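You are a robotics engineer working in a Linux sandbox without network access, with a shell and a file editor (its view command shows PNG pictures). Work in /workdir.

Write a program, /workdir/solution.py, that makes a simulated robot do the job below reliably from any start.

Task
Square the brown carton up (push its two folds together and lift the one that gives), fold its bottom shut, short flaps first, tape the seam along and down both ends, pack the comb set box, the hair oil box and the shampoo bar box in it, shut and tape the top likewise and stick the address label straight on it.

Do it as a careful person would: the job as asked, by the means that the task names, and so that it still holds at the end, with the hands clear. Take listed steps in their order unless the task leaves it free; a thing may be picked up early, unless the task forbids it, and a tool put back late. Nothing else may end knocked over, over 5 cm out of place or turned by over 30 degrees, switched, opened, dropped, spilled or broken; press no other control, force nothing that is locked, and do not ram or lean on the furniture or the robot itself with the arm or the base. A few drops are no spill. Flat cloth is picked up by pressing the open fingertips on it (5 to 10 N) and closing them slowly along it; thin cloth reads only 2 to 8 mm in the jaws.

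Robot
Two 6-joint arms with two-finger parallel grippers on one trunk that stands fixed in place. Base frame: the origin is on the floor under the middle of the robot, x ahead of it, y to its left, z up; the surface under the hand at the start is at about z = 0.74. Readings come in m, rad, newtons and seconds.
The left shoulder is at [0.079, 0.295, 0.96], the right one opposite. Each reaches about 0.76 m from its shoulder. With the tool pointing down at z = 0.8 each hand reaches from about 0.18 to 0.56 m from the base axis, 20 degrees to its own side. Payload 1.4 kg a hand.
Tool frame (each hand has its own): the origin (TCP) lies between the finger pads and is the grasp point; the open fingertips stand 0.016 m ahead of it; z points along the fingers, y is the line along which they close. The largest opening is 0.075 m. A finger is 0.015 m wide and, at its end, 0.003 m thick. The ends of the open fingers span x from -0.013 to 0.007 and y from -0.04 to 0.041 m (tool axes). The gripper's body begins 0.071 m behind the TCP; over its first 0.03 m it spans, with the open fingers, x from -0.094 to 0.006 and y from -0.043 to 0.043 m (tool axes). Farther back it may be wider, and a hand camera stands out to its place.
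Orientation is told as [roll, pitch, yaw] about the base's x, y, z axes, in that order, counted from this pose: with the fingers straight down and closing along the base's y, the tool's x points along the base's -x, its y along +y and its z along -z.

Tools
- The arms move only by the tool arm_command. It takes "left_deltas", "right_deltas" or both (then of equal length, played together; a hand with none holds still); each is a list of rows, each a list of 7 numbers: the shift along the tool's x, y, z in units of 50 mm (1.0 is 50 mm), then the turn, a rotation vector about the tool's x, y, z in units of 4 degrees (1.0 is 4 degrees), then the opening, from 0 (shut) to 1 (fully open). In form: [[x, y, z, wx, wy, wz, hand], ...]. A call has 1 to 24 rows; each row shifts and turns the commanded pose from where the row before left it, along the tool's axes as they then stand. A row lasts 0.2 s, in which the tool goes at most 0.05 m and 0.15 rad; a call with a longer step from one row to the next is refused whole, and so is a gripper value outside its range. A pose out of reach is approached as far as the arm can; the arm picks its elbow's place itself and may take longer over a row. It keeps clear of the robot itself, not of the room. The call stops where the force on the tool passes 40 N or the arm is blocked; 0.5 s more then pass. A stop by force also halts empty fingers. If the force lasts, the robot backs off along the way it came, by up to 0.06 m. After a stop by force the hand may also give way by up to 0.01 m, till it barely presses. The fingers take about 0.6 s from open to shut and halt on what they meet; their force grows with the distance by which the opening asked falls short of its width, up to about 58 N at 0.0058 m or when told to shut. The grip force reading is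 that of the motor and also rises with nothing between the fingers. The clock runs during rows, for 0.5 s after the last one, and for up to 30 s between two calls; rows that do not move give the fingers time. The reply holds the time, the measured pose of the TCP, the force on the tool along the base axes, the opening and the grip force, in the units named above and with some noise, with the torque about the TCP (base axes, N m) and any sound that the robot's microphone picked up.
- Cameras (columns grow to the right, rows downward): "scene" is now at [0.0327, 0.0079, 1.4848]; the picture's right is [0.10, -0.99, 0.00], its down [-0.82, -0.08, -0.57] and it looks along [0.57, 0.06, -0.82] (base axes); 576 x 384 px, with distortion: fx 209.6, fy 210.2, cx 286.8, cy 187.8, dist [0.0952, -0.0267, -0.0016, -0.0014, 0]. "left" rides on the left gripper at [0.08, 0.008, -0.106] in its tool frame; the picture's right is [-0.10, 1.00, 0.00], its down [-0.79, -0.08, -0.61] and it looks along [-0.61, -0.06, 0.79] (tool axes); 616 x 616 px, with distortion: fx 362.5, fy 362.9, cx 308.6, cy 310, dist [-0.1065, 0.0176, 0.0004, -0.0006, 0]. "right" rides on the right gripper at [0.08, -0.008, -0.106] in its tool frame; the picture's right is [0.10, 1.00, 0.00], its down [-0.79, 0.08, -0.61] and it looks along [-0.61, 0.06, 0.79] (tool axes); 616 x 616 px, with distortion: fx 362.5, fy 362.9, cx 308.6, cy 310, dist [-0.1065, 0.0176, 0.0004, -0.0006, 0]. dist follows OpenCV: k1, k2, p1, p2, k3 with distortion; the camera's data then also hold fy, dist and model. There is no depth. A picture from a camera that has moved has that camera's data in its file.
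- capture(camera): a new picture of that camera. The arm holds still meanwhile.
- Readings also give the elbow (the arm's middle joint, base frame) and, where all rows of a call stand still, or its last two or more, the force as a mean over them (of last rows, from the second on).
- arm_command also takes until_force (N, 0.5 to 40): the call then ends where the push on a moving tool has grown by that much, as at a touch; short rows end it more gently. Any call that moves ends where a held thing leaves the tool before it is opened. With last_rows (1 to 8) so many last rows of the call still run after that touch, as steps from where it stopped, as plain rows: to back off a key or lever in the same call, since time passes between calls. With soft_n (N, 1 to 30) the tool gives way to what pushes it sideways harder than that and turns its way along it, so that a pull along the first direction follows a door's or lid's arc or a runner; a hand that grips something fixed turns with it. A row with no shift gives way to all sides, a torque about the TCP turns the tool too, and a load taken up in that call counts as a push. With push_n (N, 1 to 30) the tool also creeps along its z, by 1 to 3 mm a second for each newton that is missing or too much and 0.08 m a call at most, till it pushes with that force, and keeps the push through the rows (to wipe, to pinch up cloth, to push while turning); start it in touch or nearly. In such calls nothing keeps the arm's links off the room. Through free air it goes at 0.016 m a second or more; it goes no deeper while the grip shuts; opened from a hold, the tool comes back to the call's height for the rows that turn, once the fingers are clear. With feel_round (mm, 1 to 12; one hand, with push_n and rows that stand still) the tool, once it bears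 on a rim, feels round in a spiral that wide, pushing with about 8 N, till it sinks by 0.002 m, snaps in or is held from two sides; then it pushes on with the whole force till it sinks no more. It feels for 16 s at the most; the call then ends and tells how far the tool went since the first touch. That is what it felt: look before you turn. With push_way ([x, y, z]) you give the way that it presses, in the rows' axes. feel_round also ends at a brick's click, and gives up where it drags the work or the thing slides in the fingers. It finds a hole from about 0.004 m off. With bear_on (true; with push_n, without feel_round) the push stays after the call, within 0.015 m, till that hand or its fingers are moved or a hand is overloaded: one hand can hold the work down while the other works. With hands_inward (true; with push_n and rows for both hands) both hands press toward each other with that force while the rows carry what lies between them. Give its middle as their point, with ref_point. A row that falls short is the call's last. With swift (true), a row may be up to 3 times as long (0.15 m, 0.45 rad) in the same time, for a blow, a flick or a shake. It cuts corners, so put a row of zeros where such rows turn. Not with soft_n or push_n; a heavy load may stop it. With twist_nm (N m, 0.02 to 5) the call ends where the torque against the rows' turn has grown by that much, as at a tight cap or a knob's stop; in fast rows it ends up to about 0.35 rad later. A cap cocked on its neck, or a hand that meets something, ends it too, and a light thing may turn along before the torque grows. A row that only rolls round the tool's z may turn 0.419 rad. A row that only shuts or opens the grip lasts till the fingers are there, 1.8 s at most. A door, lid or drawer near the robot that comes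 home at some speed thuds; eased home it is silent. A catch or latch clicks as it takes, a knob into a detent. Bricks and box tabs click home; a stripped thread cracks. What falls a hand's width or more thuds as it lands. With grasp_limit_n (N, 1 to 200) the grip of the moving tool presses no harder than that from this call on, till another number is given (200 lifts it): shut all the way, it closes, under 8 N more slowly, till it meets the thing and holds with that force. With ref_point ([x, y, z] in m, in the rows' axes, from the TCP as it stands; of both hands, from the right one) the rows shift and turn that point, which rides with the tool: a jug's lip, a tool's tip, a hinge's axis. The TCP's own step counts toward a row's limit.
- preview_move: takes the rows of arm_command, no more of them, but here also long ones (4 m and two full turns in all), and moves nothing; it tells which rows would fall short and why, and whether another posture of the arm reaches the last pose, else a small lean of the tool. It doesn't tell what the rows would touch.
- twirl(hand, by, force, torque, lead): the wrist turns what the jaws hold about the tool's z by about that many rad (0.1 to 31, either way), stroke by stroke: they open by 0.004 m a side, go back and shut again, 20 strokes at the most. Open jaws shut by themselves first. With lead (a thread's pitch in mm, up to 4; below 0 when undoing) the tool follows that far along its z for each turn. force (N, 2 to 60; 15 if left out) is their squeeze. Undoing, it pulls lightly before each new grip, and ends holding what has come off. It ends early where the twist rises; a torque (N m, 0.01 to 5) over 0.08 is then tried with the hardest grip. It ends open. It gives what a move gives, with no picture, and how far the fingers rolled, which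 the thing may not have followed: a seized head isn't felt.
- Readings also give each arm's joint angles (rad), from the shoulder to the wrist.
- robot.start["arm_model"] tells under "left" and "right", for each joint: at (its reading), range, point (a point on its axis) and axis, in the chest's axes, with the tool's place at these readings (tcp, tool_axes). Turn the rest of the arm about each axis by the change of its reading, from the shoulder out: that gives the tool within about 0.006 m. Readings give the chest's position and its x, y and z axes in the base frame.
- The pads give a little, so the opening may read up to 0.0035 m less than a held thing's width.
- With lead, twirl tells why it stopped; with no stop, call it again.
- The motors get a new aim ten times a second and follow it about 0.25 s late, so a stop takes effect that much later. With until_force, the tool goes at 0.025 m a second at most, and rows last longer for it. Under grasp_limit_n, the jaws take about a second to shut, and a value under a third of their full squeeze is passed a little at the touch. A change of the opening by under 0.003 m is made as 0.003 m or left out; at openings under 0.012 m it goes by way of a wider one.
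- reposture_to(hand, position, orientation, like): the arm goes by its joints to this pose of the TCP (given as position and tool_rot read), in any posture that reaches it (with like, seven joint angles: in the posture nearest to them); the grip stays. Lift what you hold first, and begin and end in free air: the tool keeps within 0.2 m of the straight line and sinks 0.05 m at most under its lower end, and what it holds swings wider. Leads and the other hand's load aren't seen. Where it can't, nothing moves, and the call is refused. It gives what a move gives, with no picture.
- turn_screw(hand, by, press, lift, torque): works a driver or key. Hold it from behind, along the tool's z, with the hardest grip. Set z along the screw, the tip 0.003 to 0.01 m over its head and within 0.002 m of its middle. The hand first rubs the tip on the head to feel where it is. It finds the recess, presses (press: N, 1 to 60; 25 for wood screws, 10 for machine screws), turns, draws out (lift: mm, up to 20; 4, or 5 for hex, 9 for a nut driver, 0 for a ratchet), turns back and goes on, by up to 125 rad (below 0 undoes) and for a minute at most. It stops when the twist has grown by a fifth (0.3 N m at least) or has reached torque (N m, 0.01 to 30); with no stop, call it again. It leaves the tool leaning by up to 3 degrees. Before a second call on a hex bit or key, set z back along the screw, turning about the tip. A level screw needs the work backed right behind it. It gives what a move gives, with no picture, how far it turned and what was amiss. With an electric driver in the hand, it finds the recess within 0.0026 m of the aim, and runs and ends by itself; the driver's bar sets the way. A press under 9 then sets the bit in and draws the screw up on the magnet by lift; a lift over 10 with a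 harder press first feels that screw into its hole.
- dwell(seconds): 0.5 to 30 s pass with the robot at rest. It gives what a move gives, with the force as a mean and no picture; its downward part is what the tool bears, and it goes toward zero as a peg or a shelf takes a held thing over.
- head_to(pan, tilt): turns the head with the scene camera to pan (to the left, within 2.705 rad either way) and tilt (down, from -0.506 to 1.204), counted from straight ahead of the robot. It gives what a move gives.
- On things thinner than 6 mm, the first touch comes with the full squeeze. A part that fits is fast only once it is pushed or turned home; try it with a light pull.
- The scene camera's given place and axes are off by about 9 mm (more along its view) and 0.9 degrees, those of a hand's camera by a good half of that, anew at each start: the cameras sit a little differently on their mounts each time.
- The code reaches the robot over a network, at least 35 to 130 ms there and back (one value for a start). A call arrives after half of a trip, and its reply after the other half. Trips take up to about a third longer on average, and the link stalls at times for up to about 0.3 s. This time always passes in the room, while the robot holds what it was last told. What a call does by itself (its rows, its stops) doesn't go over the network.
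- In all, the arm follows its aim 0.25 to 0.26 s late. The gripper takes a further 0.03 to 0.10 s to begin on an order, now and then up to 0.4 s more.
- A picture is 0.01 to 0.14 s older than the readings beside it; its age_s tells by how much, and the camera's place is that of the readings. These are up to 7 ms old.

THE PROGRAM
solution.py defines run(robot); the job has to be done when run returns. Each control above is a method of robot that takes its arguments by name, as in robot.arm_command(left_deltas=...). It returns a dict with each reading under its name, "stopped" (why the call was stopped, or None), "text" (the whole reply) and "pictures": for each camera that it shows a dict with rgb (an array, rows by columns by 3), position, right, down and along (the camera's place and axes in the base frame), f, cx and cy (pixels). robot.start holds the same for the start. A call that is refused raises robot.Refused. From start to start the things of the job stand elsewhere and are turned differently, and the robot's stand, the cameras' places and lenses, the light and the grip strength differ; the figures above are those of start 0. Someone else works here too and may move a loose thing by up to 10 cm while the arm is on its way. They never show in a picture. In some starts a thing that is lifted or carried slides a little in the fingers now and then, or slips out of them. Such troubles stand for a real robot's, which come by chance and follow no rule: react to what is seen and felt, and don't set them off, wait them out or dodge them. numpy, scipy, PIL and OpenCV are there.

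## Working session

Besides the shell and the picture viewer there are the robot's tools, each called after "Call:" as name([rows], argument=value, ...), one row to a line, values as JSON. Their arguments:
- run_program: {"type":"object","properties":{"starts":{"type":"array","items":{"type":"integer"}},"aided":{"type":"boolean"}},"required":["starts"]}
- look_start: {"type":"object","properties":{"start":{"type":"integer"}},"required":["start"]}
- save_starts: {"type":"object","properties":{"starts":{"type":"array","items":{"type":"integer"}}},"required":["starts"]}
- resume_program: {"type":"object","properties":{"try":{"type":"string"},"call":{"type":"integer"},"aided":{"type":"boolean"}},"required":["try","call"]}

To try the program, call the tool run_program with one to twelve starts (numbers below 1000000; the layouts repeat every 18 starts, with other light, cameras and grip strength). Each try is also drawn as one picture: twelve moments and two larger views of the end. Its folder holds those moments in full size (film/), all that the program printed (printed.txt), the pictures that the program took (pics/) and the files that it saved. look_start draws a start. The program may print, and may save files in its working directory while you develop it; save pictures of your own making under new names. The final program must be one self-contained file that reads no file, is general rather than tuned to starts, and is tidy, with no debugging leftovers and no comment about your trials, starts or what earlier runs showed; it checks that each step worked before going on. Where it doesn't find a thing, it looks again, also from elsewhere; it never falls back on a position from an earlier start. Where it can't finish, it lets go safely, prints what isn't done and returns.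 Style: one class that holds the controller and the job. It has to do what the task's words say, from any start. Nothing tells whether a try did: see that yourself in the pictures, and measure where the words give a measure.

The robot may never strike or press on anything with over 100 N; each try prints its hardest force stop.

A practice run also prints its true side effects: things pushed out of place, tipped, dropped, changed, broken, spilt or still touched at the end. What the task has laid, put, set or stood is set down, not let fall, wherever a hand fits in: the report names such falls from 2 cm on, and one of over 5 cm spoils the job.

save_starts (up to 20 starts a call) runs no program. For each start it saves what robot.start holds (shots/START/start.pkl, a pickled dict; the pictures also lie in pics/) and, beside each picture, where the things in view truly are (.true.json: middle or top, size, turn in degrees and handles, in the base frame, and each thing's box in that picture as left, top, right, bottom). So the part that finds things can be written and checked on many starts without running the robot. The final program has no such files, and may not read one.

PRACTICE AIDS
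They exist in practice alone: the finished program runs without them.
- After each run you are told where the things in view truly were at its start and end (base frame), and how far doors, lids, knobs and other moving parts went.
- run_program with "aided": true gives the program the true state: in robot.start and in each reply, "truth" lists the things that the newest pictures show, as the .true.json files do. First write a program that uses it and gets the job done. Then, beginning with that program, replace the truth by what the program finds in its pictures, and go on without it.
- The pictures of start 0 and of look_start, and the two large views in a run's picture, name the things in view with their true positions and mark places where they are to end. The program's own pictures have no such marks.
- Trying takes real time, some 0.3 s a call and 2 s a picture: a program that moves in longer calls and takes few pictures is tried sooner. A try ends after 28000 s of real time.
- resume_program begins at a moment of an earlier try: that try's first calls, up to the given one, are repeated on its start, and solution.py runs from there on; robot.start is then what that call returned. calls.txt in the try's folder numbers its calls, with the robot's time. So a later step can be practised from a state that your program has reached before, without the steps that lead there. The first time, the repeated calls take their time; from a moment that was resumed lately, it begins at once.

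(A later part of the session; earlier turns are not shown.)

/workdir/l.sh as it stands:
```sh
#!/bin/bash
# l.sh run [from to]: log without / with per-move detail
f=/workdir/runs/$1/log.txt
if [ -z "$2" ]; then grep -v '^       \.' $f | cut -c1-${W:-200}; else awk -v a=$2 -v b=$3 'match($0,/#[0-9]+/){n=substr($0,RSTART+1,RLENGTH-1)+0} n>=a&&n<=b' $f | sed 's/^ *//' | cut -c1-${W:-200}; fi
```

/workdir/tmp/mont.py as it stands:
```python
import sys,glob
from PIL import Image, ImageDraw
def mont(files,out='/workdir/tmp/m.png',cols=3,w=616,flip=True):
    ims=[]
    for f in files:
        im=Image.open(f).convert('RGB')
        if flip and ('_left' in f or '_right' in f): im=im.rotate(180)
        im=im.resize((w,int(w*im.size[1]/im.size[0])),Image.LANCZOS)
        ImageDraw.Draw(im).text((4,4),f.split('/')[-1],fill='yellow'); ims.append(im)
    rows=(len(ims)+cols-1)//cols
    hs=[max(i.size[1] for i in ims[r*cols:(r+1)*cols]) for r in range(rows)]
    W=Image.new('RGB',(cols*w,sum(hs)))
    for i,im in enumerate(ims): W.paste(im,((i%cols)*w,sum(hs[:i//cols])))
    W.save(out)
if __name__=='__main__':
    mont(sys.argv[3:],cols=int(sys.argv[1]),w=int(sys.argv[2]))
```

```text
truly, at the start (base frame, m): brown carton middle [0.456, -0.07, 0.742], turned -98.0 degrees; comb set box middle [0.304, 0.163, 0.753], turned -94.0 degrees; brown carton inside top [0.411, -0.064, 0.828], turned -98.0 degrees; hair oil box middle [0.377, 0.196, 0.76], turned -88.0 degrees; shampoo bar box middle [0.443, 0.161, 0.756], turned -89.0 degrees; address label middle [0.56, 0.176, 0.815], turned -100.0 degrees; brown carton back bottom flap middle [0.339, -0.225, 0.752], turned to 0.0 degrees (shut 90.0, open 0.0); brown carton front bottom flap middle [0.363, -0.057, 0.742], turned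 to 0.0 degrees (shut 90.0, open 0.0); brown carton left bottom flap middle [0.371, -0.022, 0.749], turned to 0.0 degrees (shut 90.0, open 0.0); brown carton back wall middle [0.432, -0.238, 0.752], turned to 178.0 degrees (shut 90.0, open 0.0); brown carton left wall middle [0.46, -0.035, 0.749], turned to 2.0 degrees (shut 90.0, open 0.0); brown carton back top flap middle [0.525, -0.251, 0.752], turned to 0.0 degrees (shut 90.0, open 0.0); brown carton front top flap middle [0.548, -0.083, 0.742], turned to 0.0 degrees (shut 90.0, open 0.0); brown carton left top flap middle [0.55, -0.048, 0.749], turned to 0.0 degrees (shut 90.0, open 0.0); label feeder middle [0.586, 0.172, 0.777], turned -100.0 degrees; red tape gun middle [0.443, -0.434, 0.769], turned 7.0 degrees
truly, at the end (base frame, m): brown carton middle [0.364, -0.134, 0.876], turned -43.0 degrees; comb set box middle [0.304, 0.163, 0.753], turned -94.0 degrees; brown carton inside top [0.423, -0.07, 0.921], turned -43.0 degrees; hair oil box middle [0.377, 0.196, 0.76], turned -88.0 degrees; shampoo bar box middle [0.443, 0.161, 0.756], turned -89.0 degrees; address label middle [0.56, 0.176, 0.815], turned -100.0 degrees; brown carton front bottom flap middle [0.388, -0.108, 0.953], turned to 53.6 degrees (shut 90.0, open 0.0); brown carton left bottom flap middle [0.367, -0.02, 0.918], turned to 97.4 degrees (shut 90.0, open 0.0); brown carton left wall middle [0.337, 0.011, 0.876], turned to 87.7 degrees (shut 90.0, open 0.0); brown carton right bottom flap middle [0.484, -0.125, 0.919], turned to 95.0 degrees (shut 90.0, open 0.0); brown carton front top flap middle [0.365, -0.133, 0.783], turned to 1.2 degrees (shut 90.0, open 0.0); brown carton back bottom flap middle [0.464, -0.036, 0.953],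 turned to 52.8 degrees (shut 90.0, open 0.0); brown carton right wall middle [0.515, -0.156, 0.876], turned to 87.7 degrees (shut 90.0, open 0.0); brown carton left top flap middle [0.337, 0.011, 0.787], turned to 0.0 degrees (shut 90.0, open 0.0); brown carton back wall middle [0.487, -0.011, 0.876], turned to 92.3 degrees (shut 90.0, open 0.0); brown carton right top flap middle [0.515, -0.156, 0.787], turned to -0.0 degrees (shut 90.0, open 0.0)
truly, parts that move: brown carton back bottom flap turns from 90 (shut) to 0 (open) degrees: 0 at the start, -10.6 to 89.7 on the way, 52.8 at the end; brown carton front bottom flap turns from 90 (shut) to 0 (open) degrees: 0 at the start, -0.7 to 90.6 on the way, 53.6 at the end; brown carton left bottom flap turns from 90 (shut) to 0 (open) degrees: 0 at the start, -0.8 to 160.9 on the way, 97.4 at the end; brown carton back wall turns from 90 (shut) to 0 (open) degrees: 178 at the start, 46.2 to 178 on the way, 92.3 at the end; brown carton left wall turns from 90 (shut) to 0 (open) degrees: 2 at the start, 2 to 133.9 on the way, 87.7 at the end; brown carton back top flap turns from 90 (shut) to 0 (open) degrees: 0 at the start, 0 to 2.2 on the way, 0.6 at the end; brown carton front top flap turns from 90 (shut) to 0 (open) degrees: 0 at the start, -5.2 to 2.2 on the way, 1.2 at the end; brown carton left top flap turns from 90 (shut) to 0 (open) degrees: 0 at the start, 0 to 0 on the way, 0 at the end

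start 24: the program ran to its end; ended at 804 s after 520 calls; force stops 0; side effects: none; picture: runs/088_start24/film.png
truly, at the start (base frame, m): brown carton middle [0.488, 0.012, 0.742], turned -82.0 degrees; comb set box middle [0.367, 0.275, 0.753], turned 96.0 degrees; brown carton inside top [0.444, 0.006, 0.828], turned -82.0 degrees; hair oil box middle [0.482, 0.244, 0.76], turned -81.0 degrees; shampoo bar box middle [0.56, 0.229, 0.756], turned -95.0 degrees; address label middle [0.661, 0.266, 0.815], turned -104.0 degrees; brown carton left bottom flap middle [0.394, 0.034, 0.749], turned to 0.0 degrees (shut 90.0, open 0.0); brown carton front bottom flap middle [0.395, -0.001, 0.742], turned to 0.0 degrees (shut 90.0, open 0.0); brown carton back bottom flap middle [0.419, -0.17, 0.752], turned to 0.0 degrees (shut 90.0, open 0.0); brown carton left wall middle [0.483, 0.047, 0.749], turned to 2.0 degrees (shut 90.0, open 0.0); brown carton back wall middle [0.512, -0.156, 0.752], turned to 178.0 degrees (shut 90.0, open 0.0); brown carton left top flap middle [0.572, 0.059, 0.749], turned to 0.0 degrees (shut 90.0, open 0.0); brown carton front top flap middle [0.581, 0.025, 0.742], turned to 0.0 degrees (shut 90.0, open 0.0); brown carton back top flap middle [0.605, -0.143, 0.752], turned to 0.0 degrees (shut 90.0, open 0.0); label feeder middle [0.686, 0.26, 0.777], turned -104.0 degrees
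truly, at the end (base frame, m): brown carton middle [0.369, -0.133, 0.876], turned -43.0 degrees; comb set box middle [0.367, 0.275, 0.753], turned 96.0 degrees; brown carton inside top [0.428, -0.07, 0.921], turned -43.0 degrees; hair oil box middle [0.482, 0.244, 0.76], turned -81.0 degrees; shampoo bar box middle [0.56, 0.229, 0.756], turned -95.0 degrees; address label middle [0.661, 0.266, 0.815], turned -104.0 degrees; brown carton front bottom flap middle [0.398, -0.102, 0.927], turned to 90.4 degrees (shut 90.0, open 0.0); brown carton left bottom flap middle [0.371, -0.019, 0.918], turned to 97.1 degrees (shut 90.0, open 0.0); brown carton left wall middle [0.341, 0.011, 0.876], turned to 87.7 degrees (shut 90.0, open 0.0); brown carton right bottom flap middle [0.489, -0.125, 0.919], turned to 96.3 degrees (shut 90.0, open 0.0); brown carton front top flap middle [0.37, -0.132, 0.783], turned to 1.7 degrees (shut 90.0, open 0.0); red tape gun middle [0.48, -0.048, 1.016], turned 121.0 degrees; brown carton back bottom flap middle [0.462, -0.042, 0.927], turned to 90.4 degrees (shut 90.0, open 0.0); brown carton right wall middle [0.519, -0.155, 0.876], turned to 87.7 degrees (shut 90.0, open 0.0); brown carton left top flap middle [0.342, 0.01, 0.787], turned to 1.3 degrees (shut 90.0, open 0.0); brown carton back wall middle [0.492, -0.011, 0.876], turned to 92.3 degrees (shut 90.0, open 0.0)
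truly, parts that move: brown carton left bottom flap turns from 90 (shut) to 0 (open) degrees: 0 at the start, 0 to 160.4 on the way, 97.1 at the end; brown carton front bottom flap turns from 90 (shut) to 0 (open) degrees: 0 at the start, -1.3 to 90.5 on the way, 90.4 at the end; brown carton back bottom flap turns from 90 (shut) to 0 (open) degrees: 0 at the start, -9 to 90.4 on the way, 90.4 at the end; brown carton left wall turns from 90 (shut) to 0 (open) degrees: 2 at the start, 2 to 133.6 on the way, 87.7 at the end; brown carton back wall turns from 90 (shut) to 0 (open) degrees: 178 at the start, 46.4 to 178 on the way, 92.3 at the end; brown carton left top flap turns from 90 (shut) to 0 (open) degrees: 0 at the start, 0 to 1.4 on the way, 1.3 at the end; brown carton front top flap turns from 90 (shut) to 0 (open) degrees: 0 at the start, -4.2 to 1.7 on the way, 1.7 at the end; brown carton back top flap turns from 90 (shut) to 0 (open) degrees: 0 at the start, -0.7 to 2.7 on the way, 0.1 at the end

start 25: the program ran to its end; ended at 1137 s after 731 calls; force stops 0; side effects: gift comb on the floor; gift comb was dropped, not set down; comb set box was let fall 94 cm into its place; picture: runs/088_start25/film.png
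truly, at the start (base frame, m): brown carton middle [0.488, -0.05, 0.742], turned -95.0 degrees; comb set box middle [0.385, 0.272, 0.753], turned 90.0 degrees; brown carton inside top [0.443, -0.046, 0.828], turned -95.0 degrees; hair oil box middle [0.479, 0.207, 0.76], turned -88.0 degrees; shampoo bar box middle [0.558, 0.168, 0.756], turned -73.0 degrees; address label middle [0.649, 0.185, 0.815], turned -90.0 degrees; brown carton front bottom flap middle [0.394, -0.043, 0.742], turned to 0.0 degrees (shut 90.0, open 0.0); brown carton left bottom flap middle [0.401, -0.008, 0.749], turned to 0.0 degrees (shut 90.0, open 0.0); brown carton back bottom flap middle [0.381, -0.212, 0.752], turned to 0.0 degrees (shut 90.0, open 0.0); brown carton left wall middle [0.491, -0.015, 0.749], turned to 2.0 degrees (shut 90.0, open 0.0); brown carton back wall middle [0.474, -0.219, 0.752], turned to 178.0 degrees (shut 90.0, open 0.0); label feeder middle [0.675, 0.185, 0.777], turned -90.0 degrees; brown carton left top flap middle [0.58, -0.022, 0.749], turned to 0.0 degrees (shut 90.0, open 0.0); brown carton front top flap middle [0.581, -0.057, 0.742], turned to 0.0 degrees (shut 90.0, open 0.0); brown carton back top flap middle [0.568, -0.227, 0.752], turned to 0.0 degrees (shut 90.0, open 0.0)
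truly, at the end (base frame, m): brown carton middle [0.519, -0.042, 0.792], turned -88.0 degrees; comb set box middle [0.413, 0.335, 0.013], turned 142.0 degrees; brown carton inside top [0.433, -0.044, 0.748], turned -88.0 degrees; hair oil box middle [0.479, 0.207, 0.76], turned -88.0 degrees; shampoo bar box middle [0.558, 0.168, 0.756], turned -73.0 degrees; address label middle [0.649, 0.185, 0.815], turned -90.0 degrees; brown carton right top flap middle [0.437, -0.169, 0.882], turned to -0.0 degrees (shut 90.0, open 0.0); brown carton back top flap middle [0.347, -0.053, 0.886], turned to 1.2 degrees (shut 90.0, open 0.0); brown carton left top flap middle [0.429, 0.074, 0.882], turned to 0.6 degrees (shut 90.0, open 0.0); brown carton right wall middle [0.436, -0.169, 0.792], turned to 87.7 degrees (shut 90.0, open 0.0); brown carton back wall middle [0.346, -0.053, 0.792], turned to 92.3 degrees (shut 90.0, open 0.0); brown carton left wall middle [0.429, 0.074, 0.792], turned to 87.7 degrees (shut 90.0, open 0.0); brown carton right bottom flap middle [0.434, -0.126, 0.748], turned to 93.8 degrees (shut 90.0, open 0.0); brown carton back bottom flap middle [0.389, -0.052, 0.742], turned to 90.4 degrees (shut 90.0, open 0.0); brown carton front top flap middle [0.519, -0.042, 0.886], turned to 0.8 degrees (shut 90.0, open 0.0); brown carton left bottom flap middle [0.432, 0.031, 0.75], turned to 95.4 degrees (shut 90.0, open 0.0)
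truly, parts that move: brown carton front bottom flap turns from 90 (shut) to 0 (open) degrees: 0 at the start, 0 to 90.6 on the way, 90.4 at the end; brown carton left bottom flap turns from 90 (shut) to 0 (open) degrees: 0 at the start, -0.2 to 162.2 on the way, 95.4 at the end; brown carton back bottom flap turns from 90 (shut) to 0 (open) degrees: 0 at the start, -9.5 to 90.5 on the way, 90.4 at the end; brown carton left wall turns from 90 (shut) to 0 (open) degrees: 2 at the start, 2 to 134.4 on the way, 87.7 at the end; brown carton back wall turns from 90 (shut) to 0 (open) degrees: 178 at the start, 45.6 to 178 on the way, 92.3 at the end; brown carton left top flap turns from 90 (shut) to 0 (open) degrees: 0 at the start, 0 to 1.4 on the way, 0.6 at the end; brown carton front top flap turns from 90 (shut) to 0 (open) degrees: 0 at the start, -4.6 to 2.2 on the way, 0.8 at the end; brown carton back top flap turns from 90 (shut) to 0 (open) degrees: 0 at the start, -1.2 to 3.4 on the way, 1.2 at the end

start 26: the program ran to its end; ended at 752 s after 484 calls; force stops 0; side effects: post gun is still touched; picture: runs/088_start26/film.png
truly, at the start (base frame, m): brown carton middle [0.366, 0.101, 0.742], turned -86.0 degrees; comb set box middle [0.261, 0.356, 0.753], turned 88.0 degrees; brown carton inside top [0.322, 0.098, 0.828], turned -86.0 degrees; hair oil box middle [0.337, 0.308, 0.76], turned -93.0 degrees; shampoo bar box middle [0.423, 0.287, 0.756], turned -92.0 degrees; address label middle [0.506, 0.295, 0.815], turned -88.0 degrees; brown carton back bottom flap middle [0.285, -0.075, 0.752], turned to 0.0 degrees (shut 90.0, open 0.0); brown carton front bottom flap middle [0.273, 0.094, 0.742], turned to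 0.0 degrees (shut 90.0, open 0.0); brown carton left bottom flap middle [0.274, 0.13, 0.749], turned to 0.0 degrees (shut 90.0, open 0.0); brown carton back wall middle [0.379, -0.068, 0.752], turned to 178.0 degrees (shut 90.0, open 0.0); brown carton left wall middle [0.364, 0.136, 0.749], turned to 2.0 degrees (shut 90.0, open 0.0); brown carton back top flap middle [0.472, -0.061, 0.752], turned to 0.0 degrees (shut 90.0, open 0.0); brown carton front top flap middle [0.46, 0.108, 0.742], turned to 0.0 degrees (shut 90.0, open 0.0); brown carton left top flap middle [0.453, 0.143, 0.749], turned to 0.0 degrees (shut 90.0, open 0.0); label feeder middle [0.532, 0.296, 0.777], turned -88.0 degrees; red tape gun middle [0.388, -0.332, 0.769], turned -16.0 degrees
truly, at the end (base frame, m): brown carton middle [0.369, -0.125, 0.876], turned -42.0 degrees; comb set box middle [0.261, 0.356, 0.753], turned 88.0 degrees; brown carton inside top [0.427, -0.061, 0.921], turned -42.0 degrees; hair oil box middle [0.337, 0.308, 0.76], turned -93.0 degrees; address label middle [0.506, 0.295, 0.815], turned -88.0 degrees; red tape gun middle [0.252, 0.085, 1.114], turned -37.0 degrees; brown carton left bottom flap middle [0.369, -0.011, 0.918], turned to 97.2 degrees (shut 90.0, open 0.0); brown carton left wall middle [0.339, 0.019, 0.876], turned to 87.7 degrees (shut 90.0, open 0.0); brown carton front bottom flap middle [0.398, -0.093, 0.927], turned to 90.4 degrees (shut 90.0, open 0.0); brown carton back bottom flap middle [0.461, -0.032, 0.927], turned to 90.4 degrees (shut 90.0, open 0.0); brown carton left top flap middle [0.339, 0.019, 0.787], turned to 0.0 degrees (shut 90.0, open 0.0); brown carton back wall middle [0.49, 0.0, 0.876], turned to 92.3 degrees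 (shut 90.0, open 0.0); label feeder middle [0.532, 0.296, 0.777], turned -88.0 degrees; brown carton right bottom flap middle [0.489, -0.114, 0.919], turned to 96.2 degrees (shut 90.0, open 0.0)
truly, parts that move: brown carton back bottom flap turns from 90 (shut) to 0 (open) degrees: 0 at the start, -10.1 to 90.4 on the way, 90.4 at the end; brown carton front bottom flap turns from 90 (shut) to 0 (open) degrees: 0 at the start, -0.4 to 90.6 on the way, 90.4 at the end; brown carton left bottom flap turns from 90 (shut) to 0 (open) degrees: 0 at the start, 0 to 160.7 on the way, 97.2 at the end; brown carton back wall turns from 90 (shut) to 0 (open) degrees: 178 at the start, 46.8 to 178 on the way, 92.3 at the end; brown carton left wall turns from 90 (shut) to 0 (open) degrees: 2 at the start, 2 to 133.2 on the way, 87.7 at the end; brown carton back top flap turns from 90 (shut) to 0 (open) degrees: 0 at the start, 0 to 3 on the way, 0 at the end; brown carton front top flap turns from 90 (shut) to 0 (open) degrees: 0 at the start, -8.2 to 2.4 on the way, 1.8 at the end; brown carton left top flap turns from 90 (shut) to 0 (open) degrees: 0 at the start, 0 to 0 on the way, 0 at the end

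start 27: the program ran to its end; ended at 1268 s after 830 calls; force stops 0; side effects: gift bar on the floor; gift bar was dropped, not set down; gift comb was dropped, not set down; comb set box was let fall 20 cm into its place; shampoo bar box was let fall 102 cm into its place; picture: runs/088_start27/film.png
truly, at the start (base frame, m): brown carton middle [0.423, -0.051, 0.742], turned -85.0 degrees; comb set box middle [0.279, 0.196, 0.753], turned -68.0 degrees; brown carton inside top [0.379, -0.055, 0.828], turned -85.0 degrees; hair oil box middle [0.377, 0.177, 0.76], turned -82.0 degrees; shampoo bar box middle [0.463, 0.181, 0.756], turned 74.0 degrees; address label middle [0.563, 0.205, 0.815], turned -105.0 degrees; brown carton left bottom flap middle [0.33, -0.024, 0.749], turned to 0.0 degrees (shut 90.0, open 0.0); brown carton front bottom flap middle [0.33, -0.06, 0.742], turned to 0.0 degrees (shut 90.0, open 0.0); brown carton left wall middle [0.42, -0.016, 0.749], turned to 2.0 degrees (shut 90.0, open 0.0); brown carton back bottom flap middle [0.346, -0.229, 0.752], turned to 0.0 degrees (shut 90.0, open 0.0); brown carton back wall middle [0.439, -0.22, 0.752], turned to 178.0 degrees (shut 90.0, open 0.0); brown carton left top flap middle [0.509, -0.008, 0.749], turned to 0.0 degrees (shut 90.0, open 0.0); brown carton front top flap middle [0.517, -0.042, 0.742], turned to 0.0 degrees (shut 90.0, open 0.0); brown carton back top flap middle [0.532, -0.211, 0.752], turned to 0.0 degrees (shut 90.0, open 0.0); label feeder middle [0.589, 0.198, 0.777], turned -105.0 degrees; red tape gun middle [0.446, -0.415, 0.769], turned 14.0 degrees
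truly, at the end (base frame, m): 
truly, parts that move: brown carton left bottom flap turns from 90 (shut) to 0 (open) degrees: 0 at the start, -0.6 to 162.8 on the way, 90 at the end; brown carton front bottom flap turns from 90 (shut) to 0 (open) degrees: 0 at the start, -1.4 to 90.7 on the way, 90.2 at the end; brown carton left wall turns from 90 (shut) to 0 (open) degrees: 2 at the start, 2 to 133.8 on the way, 87.8 at the end; brown carton back bottom flap turns from 90 (shut) to 0 (open) degrees: 0 at the start, -9.7 to 90.4 on the way, 90.2 at the end; brown carton back wall turns from 90 (shut) to 0 (open) degrees: 178 at the start, 46.2 to 178 on the way, 92.2 at the end; brown carton left top flap turns from 90 (shut) to 0 (open) degrees: 0 at the start, 0 to 0.8 on the way, 0.7 at the end; brown carton front top flap turns from 90 (shut) to 0 (open) degrees: 0 at the start, -0.2 to 2.1 on the way, 1.3 at the end; brown carton back top flap turns from 90 (shut) to 0 (open) degrees: 0 at the start, 0 to 2.5 on the way, 1.2 at the end

start 29: the program ran to its end; ended at 1586 s after 993 calls; force stops 0; side effects: gift comb was dropped, not set down; comb set box was let fall 26 cm into its place; hair oil box was let fall 5 cm into its place; picture: runs/088_start29/film.png
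truly, at the start (base frame, m): brown carton middle [0.366, -0.063, 0.742], turned -100.0 degrees; comb set box middle [0.239, 0.234, 0.753], turned 81.0 degrees; brown carton inside top [0.322, -0.056, 0.828], turned -100.0 degrees; hair oil box middle [0.326, 0.175, 0.76], turned -91.0 degrees; shampoo bar box middle [0.409, 0.174, 0.756], turned -89.0 degrees; address label middle [0.511, 0.208, 0.815], turned -112.0 degrees; brown carton front bottom flap middle [0.274, -0.047, 0.742], turned to 0.0 degrees (shut 90.0, open 0.0); brown carton left wall middle [0.372, -0.029, 0.749], turned to 2.0 degrees (shut 90.0, open 0.0); brown carton left bottom flap middle [0.283, -0.013, 0.749], turned to 0.0 degrees (shut 90.0, open 0.0); brown carton back wall middle [0.337, -0.231, 0.752], turned to 178.0 degrees (shut 90.0, open 0.0); brown carton back bottom flap middle [0.244, -0.215, 0.752], turned to 0.0 degrees (shut 90.0, open 0.0); brown carton front top flap middle [0.458, -0.08, 0.742], turned to 0.0 degrees (shut 90.0, open 0.0); brown carton left top flap middle [0.461, -0.044, 0.749], turned to 0.0 degrees (shut 90.0, open 0.0); label feeder middle [0.535, 0.198, 0.777], turned -112.0 degrees; brown carton back top flap middle [0.429, -0.247, 0.752], turned to 0.0 degrees (shut 90.0, open 0.0); red tape gun middle [0.378, -0.432, 0.769], turned 7.0 degrees
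truly, at the end (base frame, m): brown carton middle [0.638, -0.077, 0.792], turned -76.0 degrees; comb set box middle [0.581, -0.11, 0.771], turned 98.0 degrees; shampoo bar box middle [0.543, -0.133, 0.808], turned -74.0 degrees; address label middle [0.511, 0.208, 0.815], turned -112.0 degrees; brown carton back top flap middle [0.473, -0.124, 0.886], turned to 3.0 degrees (shut 90.0, open 0.0); brown carton back wall middle [0.471, -0.125, 0.792], turned to 92.3 degrees (shut 90.0, open 0.0); red tape gun middle [0.331, -0.517, 0.769], turned 48.0 degrees; brown carton right top flap middle [0.572, -0.177, 0.841], turned to 87.4 degrees (shut 90.0, open 0.0); label feeder middle [0.535, 0.198, 0.777], turned -112.0 degrees; brown carton right wall middle [0.583, -0.219, 0.792], turned to 87.7 degrees (shut 90.0, open 0.0); brown carton left top flap middle [0.536, -0.022, 0.852], turned to 72.6 degrees (shut 90.0, open 0.0); brown carton left wall middle [0.525, 0.018, 0.792], turned to 87.7 degrees (shut 90.0, open 0.0); brown carton front top flap middle [0.638, -0.077, 0.886], turned to -0.5 degrees (shut 90.0, open 0.0)
truly, parts that move: brown carton front bottom flap turns from 90 (shut) to 0 (open) degrees: 0 at the start, -0.2 to 90.6 on the way, 90 at the end; brown carton left wall turns from 90 (shut) to 0 (open) degrees: 2 at the start, 2 to 133.8 on the way, 87.7 at the end; brown carton left bottom flap turns from 90 (shut) to 0 (open) degrees: 0 at the start, 0 to 160.7 on the way, 89.7 at the end; brown carton back wall turns from 90 (shut) to 0 (open) degrees: 178 at the start, 46.2 to 178 on the way, 92.3 at the end; brown carton back bottom flap turns from 90 (shut) to 0 (open) degrees: 0 at the start, -9.6 to 90.4 on the way, 90 at the end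; brown carton front top flap turns from 90 (shut) to 0 (open) degrees: 0 at the start, -2.9 to 2.2 on the way, -0.5 at the end; brown carton left top flap turns from 90 (shut) to 0 (open) degrees: 0 at the start, -0.3 to 120.4 on the way, 72.6 at the end; brown carton back top flap turns from 90 (shut) to 0 (open) degrees: 0 at the start, -2.5 to 17.2 on the way, 3 at the end
```

```bash
cd /workdir
for n in 43 46 48 51 20 21 23 24 25 26 27 29; do echo "== $n"; grep -E "Trouble|FAILED|CRASH|STOP|PACKED|REGAIN|DROP" runs/088_start$n/log.txt | cut -c1-170 | awk '!s[$0]++' | head -14; done
```

```text
== 43
DROPS []
  PACKED #523 comb set box 0.77
  PACKED #572 hair oil box 0.71
  PACKED #657 shampoo bar box 1.09
== 46
DROPS []
   #359 STOP take_gun+5 stopped in row 5 (right hand): the held thing left the tool; the commanded pose is now the measured one [] {'left': 0.001, 'right': 0.01}
Trouble in trying to tape the seam: the arms were stopped (stopped in row 5 (right hand): the held thing left the tool).
  PACKED #554 comb set box 0.77
   #600 STOP take_box+18 stopped in row 4 (left hand): the held thing left the tool; the commanded pose is now the measured one [] {'left': 0.02, 'right': 0.003}
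Trouble in trying to pack the hair oil box: the arms were stopped (stopped in row 4 (left hand): the held thing left the tool).
  PACKED #621 hair oil box 0.0
Trouble in trying to pack the hair oil box: the hair oil box has been moved.
  PACKED #646 hair oil box 0.0
   #685 STOP take_box+18 stopped in row 4 (left hand): the held thing left the tool; the commanded pose is now the measured one [] {'left': 0.017, 'right': 0.002}
  PACKED #705 hair oil box 0.0
   #732 STOP take_box+18 stopped in row 3 (left hand): the held thing left the tool; the commanded pose is now the measured one [] {'left': 0.025, 'right': 0.002}
Trouble in trying to pack the hair oil box: the arms were stopped (stopped in row 3 (left hand): the held thing left the tool).
  PACKED #753 hair oil box 0.0
== 48
DROPS []
  PACKED #488 comb set box 0.86
  PACKED #540 hair oil box 0.79
  PACKED #602 shampoo bar box 1.06
== 51
DROPS []
  PACKED #526 comb set box 0.75
  PACKED #576 hair oil box 0.75
  PACKED #639 shampoo bar box 1.0
   #984 REGAIN right
== 20
DROPS [(4, 'gun', 7), (7, 'hair oil box', 2)]
   #353 STOP tape_seam+26 stopped in row 6 (right hand): the held thing left the tool; the commanded pose is now the measured one [] {'left': 0.075, 'right': 0.321}
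Trouble in trying to tape the seam: the arms were stopped (stopped in row 6 (right hand): the held thing left the tool).
  DROP #424 gun tape_seam+31 4 8 [ 0.518 -0.181  1.094]
Trouble in trying to tape the seam: let fall on purpose.
Trouble in trying to lay the gun ready: there is no room for it.
   #500 REGAIN left
Trouble in trying to tape the seam: could not lay the gun ready.
FAILED could not tape the seam
== 21
DROPS [(4, 'gun', 14), (6, 'comb set box', 2)]
  DROP #365 gun lead+1 11 12 [0.234 0.087 1.087]
Trouble in trying to tape the seam: let fall on purpose.
  DROP #570 comb set box stow_box+14 17 24 [0.478 0.026 1.03 ]
Trouble in trying to pack the comb set box: let fall on purpose.
Trouble in trying to pack the comb set box: the comb set box is not to be found.
  PACKED #610 comb set box 0.0
  PACKED #643 comb set box 0.0
  PACKED #676 comb set box 0.0
  PACKED #709 comb set box 0.0
FAILED could not pack the comb set box
== 23
DROPS [(4, 'gun', 3), (7, 'hair oil box', 2)]
  DROP #346 gun tape_seam+26 4 10 [ 0.659 -0.246  1.056]
Trouble in trying to tape the seam: let fall on purpose.
Trouble in trying to tape the seam: the gun is not to be found.
Trouble in trying to lay the gun ready: the gun has been moved.
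Trouble in trying to lay the gun ready: the gun is not to be found.
Trouble in trying to tape the seam: could not lay the gun ready.
FAILED could not tape the seam
== 24
DROPS [(4, 'gun', 10), (8, 'shampoo bar box', 3)]
  DROP #350 gun lead+1 3 5 [ 0.511 -0.128  1.145]
Trouble in trying to tape the seam: let fall on purpose.
Trouble in trying to tape the seam: the gun is not to be found.
FAILED could not tape the seam
== 25
DROPS [(6, 'comb set box', 2), (10, 'gun', 14)]
  DROP #592 comb set box stow_box+14 11 24 [0.233 0.175 0.971]
Trouble in trying to pack the comb set box: let fall on purpose.
Trouble in trying to pack the comb set box: the comb set box is not to be found.
  PACKED #632 comb set box 0.0
  PACKED #665 comb set box 0.0
  PACKED #698 comb set box 0.0
  PACKED #731 comb set box 0.0
FAILED could not pack the comb set box
== 26
DROPS [(4, 'gun', 2), (7, 'hair oil box', 3)]
  DROP #357 gun tape_seam+26 7 24 [ 0.297 -0.635  0.913]
Trouble in trying to tape the seam: let fall on purpose.
Trouble in trying to tape the seam: there is no room for it.
FAILED could not tape the seam
== 27
DROPS [(6, 'comb set box', 3), (10, 'gun', 14)]
Trouble in trying to bend the left flap: the left flap jams.
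   #195 STOP back_off+13 stopped in row 3 (right hand): the held thing left the tool; the commanded pose is now the measured one [] {'left': 0.002, 'right': 0.006}
  DROP #525 comb set box stow_box+14 4 5 [ 0.44  -0.068  0.992]
Trouble in trying to pack the comb set box: let fall on purpose.
  PACKED #555 comb set box 0.9
Trouble in trying to pack the hair oil box: the hair oil box has been moved.
  PACKED #581 hair oil box 0.0
Trouble in trying to pack the hair oil box: there is no gap beside the hair oil box.
  PACKED #632 hair oil box 0.73
  PACKED #698 shampoo bar box 0.0
Trouble in trying to pack the shampoo bar box: the shampoo bar box is not to be found.
  PACKED #731 shampoo bar box 0.0
  PACKED #764 shampoo bar box 0.0
== 29
DROPS [(4, 'gun', 2), (6, 'comb set box', 2)]
  DROP #368 gun tape_seam+26 20 24 [ 0.554 -0.454  0.953]
Trouble in trying to tape the seam: let fall on purpose.
   #448 STOP lay+13 None ["right hand out of reach, approached as far as the arm can: row 1 (row 1: the arm can't take that pose from this posture; short by 0.0 m and 0.0
Trouble in trying to lay the gun ready: the arms were stopped (right hand out of reach, approached as far as the arm can: row 1 (row 1: the arm can't take that pose from 
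   #454 REGAIN right
  DROP #611 comb set box stow_box+14 23 24 [ 0.469 -0.063  1.048]
Trouble in trying to pack the comb set box: let fall on purpose.
  PACKED #641 comb set box 0.57
Trouble in trying to pack the hair oil box: the hair oil box hangs between the fingers.
  PACKED #693 hair oil box 0.88
  PACKED #755 shampoo bar box 1.44
Trouble in trying to fold the short flaps: the carton has been moved.
Trouble in trying to fold the short flaps: the near flap jams.
```

```bash
cd /workdir && grep -H "held thing left" runs/07[4-9]_*/log.txt runs/08*_*/log.txt | grep STOP | sed 's/runs\///; s/\/log.txt:/ /; s/stopped in//; s/: the held.*//' | tr -s ' '; ls -d runs/07[4-9]_* runs/088_* | wc -l; W=150 ./l.sh 088_start46 555 600 | grep -v "draw_box\|clamp\|slide_st"; W=150 ./l.sh 088_start46 | sed -n '/#600 STOP/,/MARK 8/p' | grep -v "carton q"
```

```text
076_start18 #387 STOP lay+6 row 24 (right hand)
076_start20 #444 STOP take_box+18 row 4 (left hand)
076_start23 #1102 STOP take_gun+17 row 5 (right hand)
078_start30 #466 STOP take_box+18 row 4 (left hand)
078_start42 #922 STOP take_gun+17 row 5 (right hand)
088_start20 #353 STOP tape_seam+26 row 6 (right hand)
088_start27 #195 STOP back_off+13 row 3 (right hand)
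088_start46 #359 STOP take_gun+5 row 5 (right hand)
088_start46 #600 STOP take_box+18 row 4 (left hand)
088_start46 #685 STOP take_box+18 row 4 (left hand)
088_start46 #732 STOP take_box+18 row 3 (left hand)
40
SEE #560 p156 hair oil box q [0.84] [0.34  0.324] -35.2  off [-5.  3.] -0.2 tilt 0
glance #566 p159 carton q [0.68] [ 0.417 -0.071] -0.1 [92.  2.  3.  3. -0.] TRUE W=88 bb=90 bt=1 fb=90 ft=1 lb=90 rb=90 off [-5. -3.] -0.1 tilt 90
SEE #581 p162 carton q [0.78] [ 0.406 -0.017] -2.0 [92.  2.  2.  3. -1.] TRUE W=88 bb=90 bt=1 fb=90 ft=1 lb=90 rb=90 off [-5. -3.] 0.0 tilt 90
DO #581 whole 1.53 along=-0.015 lean=6 tilt=15 left-reach=1.5@take_box+12
.#582 take_box+8 l miss [-4.  0. -0.] F [ 0.  1. -2.] w 56
glance #586 p165 hair oil box q [0.21] [0.34  0.324] -35.2  off [-5.  3.] -0.2 tilt 0
.#587 take_box+10 l miss [-4.  0. -1.] F [ 0.  1. -4.] w 56
.#588 take_box+10 l miss [-4.  0. -1.] F [-0.  1. -4.] w 56
.#592 take_box+12 l miss [-2.  1.  0.] F [ 0.  1. -4.] w 56
.#593 take_box+12 l miss [-3.  2. -0.] F [ 0.  1. -3.] w 56
.#598 take_box+14 l miss [-2.  1.  0.] F [-0.  0. -0.] w 49
#600 STOP take_box+18 stopped in row 4 (left hand): the held thing left the tool; the commanded pose is now the measured one [] {'left': 0.02, 'right'
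Trouble in trying to pack the hair oil box: the arms were stopped (stopped in row 4 (left hand): the held thing left the tool).
   #600 STOP take_box+18 stopped in row 4 (left hand): the held thing left the tool; the commanded pose is now the measured one [] {'left': 0.02, 'rig
Trouble in trying to pack the hair oil box: the arms were stopped (stopped in row 4 (left hand): the held thing left the tool).
  SEE #610 p168 hair oil box q [0.82] [0.337 0.324] -33.3  off [-4.  2.] -0.3 tilt 0
 DO #616 above 0.00 along=0.03 lean=16 
  PACKED #621 hair oil box 0.0
  SEE #627 p175 hair oil box q [0.86] [0.337 0.324] -33.4  off [-4.  2.] -0.4 tilt 0
 DO #627 whole 0.94 along=-0.015 lean=6 tilt=14.4 left-reach=0.9@take_box+12
    glance #632 p178 hair oil box q [0.63] [0.375 0.377] -35.5  off [-7.  2.] -0.5 tilt 0
Trouble in trying to pack the hair oil box: the hair oil box has been moved.
 DO #641 above 0.00 along=0.03 lean=16 
  PACKED #646 hair oil box 0.0
  SEE #652 p185 hair oil box q [0.88] [0.376 0.378] -34.7  off [-6.  3.] 0.3 tilt 0
    glance #657 p188 hair oil box q [0.65] [0.373 0.375] -34.6  off [-9. -0.] 0.4 tilt 0
  SEE #665 p191 hair oil box q [0.85] [0.416 0.352] -33.5  off [-6.  2.] 0.5 tilt 0
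 DO #665 whole 4.97 along=-0.015 lean=6 tilt=12.9 left-reach=4.5@take_box+12 left-label=0.4@take_box+12
    glance #670 p194 hair oil box q [0.51] [0.413 0.348] -34.4  off [-9. -2.] -0.4 tilt 0
   #685 STOP take_box+18 stopped in row 4 (left hand): the held thing left the tool; the commanded pose is now the measured one [] {'left': 0.017, 'ri
Trouble in trying to pack the hair oil box: the arms were stopped (stopped in row 4 (left hand): the held thing left the tool).
  SEE #694 p197 hair oil box q [0.78] [0.411 0.355] -28.5  off [-6.  2.] 0.5 tilt 0
 DO #700 above 0.00 along=0.03 lean=16 
  PACKED #705 hair oil box 0.0
  SEE #711 p204 hair oil box q [0.79] [0.411 0.356] -28.6  off [-6.  3.] 0.4 tilt 0
 DO #711 whole 2.69 along=-0.015 lean=6 tilt=10.3 left-reach=2.5@take_box+12
    glance #717 p207 hair oil box q [0.39] [0.411 0.356] -28.6  off [-6.  3.] 0.4 tilt 0
   #732 STOP take_box+18 stopped in row 3 (left hand): the held thing left the tool; the commanded pose is now the measured one [] {'left': 0.025, 'ri
Trouble in trying to pack the hair oil box: the arms were stopped (stopped in row 3 (left hand): the held thing left the tool).
  SEE #742 p210 hair oil box q [0.77] [0.405 0.356] -24.0  off [-6.  2.] 0.0 tilt 0
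 DO #748 above 0.00 along=0.03 lean=16 
  PACKED #753 hair oil box 0.0
  SEE #759 p217 hair oil box q [0.77] [0.406 0.357] -23.3  off [-5.  3.] 0.7 tilt 0
 DO #759 whole 0.78 along=-0.015 lean=6 tilt=7.69 left-reach=0.8@take_box+12
    glance #764 p220 hair oil box q [0.47] [0.403 0.353] -23.9  off [-8. -1.] 0.1 tilt 0
 DO #798 above 0.00 along=0.03 lean=16 
  PACKED #803 hair oil box 0.6
=== MARK 8 at call 803 t=1298 cpu=267
```

```bash
cd /workdir && for n in 26 20 23; do echo == $n; W=190 ./l.sh 088_start$n | sed -n '/DROP #/,$p' | grep -v "carton q\|~#" | awk '{k=$1 $3 $4 $5} c[k]++<3' | head -19; done
```

```text
== 26
  DROP #357 gun tape_seam+26 7 24 [ 0.297 -0.635  0.913]
Trouble in trying to tape the seam: let fall on purpose.
  SEE #370 p111 gun q [0.06, 0.08, 0.69] [ 0.335 -0.611] 55.1  off [-8. -8.] 2.1 tilt 11 z 0.774 mine [0.74 0.   0.  ] []
  TAPE #389 p119 -1 4 -6 5 3 -2 -3 -1 -1 11 15 17 17 12 -1 1 7 -1
 DO #389 slide_standing 0.00 x=0.427 y=-0.0638 yaw=48.2 left=0 right=60 
  SEE #416 p128 gun q [0.71] [ 0.335 -0.615] 53.3  off [ -8. -12.] 0.3 tilt 11 z 0.774 mine [0.74 0.   0.  ] []
    glance #421 p131 gun q [0.55] [ 0.33  -0.604] 54.3  off [-13.  -1.] 1.3 tilt 11 z 0.774 mine [0.74 0.   0.  ] []
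 DO #430 tape_seam(7.2,) 0.02 midway=-0.045 slope=89 
 DO #471 lay('right',) 227.34 x=0.33 y=-0.604 yaw=54.3 gun-cloth 4=225.0@lay+11 right-cloth 4=2.3@lay+9
Trouble in trying to tape the seam: there is no room for it.
 DO #474 lay('right',) 227.34 x=0.33 y=-0.604 yaw=54.3 gun-cloth 4=225.0@lay+11 right-cloth 4=2.3@lay+9
Trouble in trying to tape the seam: there is no room for it.
 DO #478 lay('right',) 227.34 x=0.33 y=-0.604 yaw=54.3 gun-cloth 4=225.0@lay+11 right-cloth 4=2.3@lay+9
FAILED could not tape the seam
== 20
  DROP #424 gun tape_seam+31 4 8 [ 0.518 -0.181  1.094]
Trouble in trying to tape the seam: let fall on purpose.
  SEE #436 p131 gun q [0.0, 0.0, 0.38, 0.37, 0.38, 0.38, 0.63] [ 0.731 -0.456] 179.5  (no truth)
  TAPE #455 p139 1 -2 0 -0 -2 -1 -2 0 7 12 0 22 29 34 10 -0 11 -15
 DO #455 slide_standing 0.00 x=0.426 y=-0.0921 yaw=44.6 left=0 right=60 
  SEE #481 p148 gun q [0.55, 0.55, 0.16, 0.21] [ 0.736 -0.485] 175.1  (no truth)
 DO #481 moved(180, None) 298.98 to_x=0.415 to_y=-0.416 to_yaw=187 first=14.9 lean=55 tilt=25 right-reach=269.1@take_gun+5 right-gun=28.7@grip_gun+8 right-cloth 4=1.0@take_gun+5 right-table=
Trouble in trying to lay the gun ready: there is no room for it.
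  SEE #496 p154 gun q [0.48, 0.48, 0.27, 0.02, 0.51, 0.5, 0.19, 0.21] [ 0.736 -0.497] 173.9  (no truth)
 DO #496 moved(180, None) 342.35 to_x=0.415 to_y=-0.416 to_yaw=187 first=14.9 lean=55 tilt=25 right-reach=312.4@take_gun+5 right-gun=28.7@grip_gun+8 right-cloth 4=1.0@take_gun+5 right-table=
Trouble in trying to lay the gun ready: there is no room for it.
   #500 REGAIN left
  SEE #511 p160 gun q [0.5, 0.51, 0.28, 0.01, 0.52, 0.53, 0.26, 0.19] [ 0.738 -0.509] 171.8  (no truth)
 DO #511 moved(180, None) 422.88 to_x=0.415 to_y=-0.416 to_yaw=187 first=14.9 lean=55 tilt=25 right-reach=392.9@take_gun+5 right-gun=28.7@grip_gun+8 right-cloth 4=1.0@take_gun+5 right-table=
Trouble in trying to lay the gun ready: there is no room for it.
  SEE #525 p166 gun q [0.55, 0.53, 0.26, 0.01, 0.53, 0.52, 0.08, 0.29] [ 0.743 -0.518] 169.6  (no truth)
 DO #525 moved(180, None) 545.77 to_x=0.415 to_y=-0.416 to_yaw=187 first=14.9 lean=55 tilt=25 right-reach=515.8@take_gun+5 right-gun=28.7@grip_gun+8 right-cloth 4=1.0@take_gun+5 right-table=
  SEE #533 p169 gun q [0.58, 0.55, 0.29, 0.19] [ 0.74  -0.525] 166.6  (no truth)
 DO #533 moved(180, None) 559.71 to_x=0.415 to_y=-0.416 to_yaw=187 first=14.9 lean=55 tilt=25 right-reach=529.7@take_gun+5 right-gun=28.7@grip_gun+8 right-cloth 4=1.0@take_gun+5 right-table=
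== 23
  DROP #346 gun tape_seam+26 4 10 [ 0.659 -0.246  1.056]
Trouble in trying to tape the seam: let fall on purpose.
  SEE #370 p111 gun q [0.0, 0.0, 0.47, 0.49, 0.37, 0.37, 0.29, 0.0, 0.0, 0.46, 0.45, 0.0, 0.0, 0.25, 0.0, 0.0, 0.26, 0.32, 0.0, 0.0, 0.27] [ 0.345 -0.522] 54.7  (no truth)
Trouble in trying to tape the seam: the gun is not to be found.
  TAPE #393 p119 1 -4 1 -1 -1 1 0 -0 1 9 7 8 19 7 0 -0 1 -1
 DO #393 slide_standing 0.00 x=0.426 y=-0.0718 yaw=47 left=0 right=60 
  SEE #420 p128 gun q [0.0, 0.0, 0.46, 0.46, 0.26, 0.26, 0.6] [ 0.746 -0.426] -51.3  (no truth)
 DO #420 moved(0, None) 6.51 to_x=0.357 to_y=-0.527 to_yaw=235 first=14.8 lean=39.6 tilt=21.6 right-leaflet=6.5@take_gun+5
    glance #425 p131 gun q [0.02] [ 0.76  -0.436] -50.9  off [ 20. -56.] 16.1 tilt 90 z 0.789 mine [  0.797 180.      0.   ] []
Trouble in trying to lay the gun ready: the gun has been moved.
  SEE #446 p140 gun q [0.25, 0.25, 0.18, 0.23, 0.16, 0.13, 0.41, 0.25, 0.25, 0.27, 0.26, 0.17, 0.15, 0.26, 0.26, 0.25, 0.25, 0.25, 0.31, 0.2, 0.31] [ 0.76  -0.436] -50.9  (no truth)
Trouble in trying to lay the gun ready: the gun is not to be found.
  SEE #468 p149 gun q [0.26, 0.25, 0.35, 0.36, 0.17, 0.16, 0.37, 0.26, 0.26, 0.26, 0.26, 0.15, 0.19, 0.32, 0.24, 0.26, 0.26, 0.24, 0.32, 0.32, 0.3] [ 0.76  -0.436] -50.9  (no truth)
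Trouble in trying to lay the gun ready: the gun is not to be found.
  SEE #490 p158 gun q [0.24, 0.24, 0.26, 0.23, 0.15, 0.17, 0.35, 0.24, 0.25, 0.25, 0.34, 0.15, 0.14, 0.3, 0.25, 0.24, 0.25, 0.25, 0.32, 0.24, 0.3] [ 0.76  -0.436] -50.9  (no truth)
  SEE #512 p167 gun q [0.26, 0.25, 0.42, 0.25, 0.11, 0.13, 0.37, 0.26, 0.27, 0.18, 0.36, 0.14, 0.2, 0.3, 0.26, 0.26, 0.26, 0.26, 0.25, 0.33, 0.31] [ 0.76  -0.436] -50.9  (no truth)
  SEE #534 p176 gun q [0.25, 0.27, 0.25, 0.26, 0.17, 0.15, 0.34, 0.24, 0.26, 0.22, 0.25, 0.15, 0.19, 0.31, 0.26, 0.25, 0.24, 0.24, 0.32, 0.28, 0.29] [ 0.76  -0.436] -50.9  (no truth)
Trouble in trying to tape the seam: could not lay the gun ready.
  TAPE #561 p184 -4 -2 -5 3 1 1 -2 -1 1 0 12 18 38 7 -1 -1 3 -0
```

```bash
cd /workdir && python3 tmp/mont.py 3 420 runs/088_start20/film/11_* runs/088_start23/film/11_* runs/088_start24/film/11_* runs/088_start26/film/11_* runs/088_start21/film/11_* runs/088_start29/film/11_*
```

```text
(no output)
```

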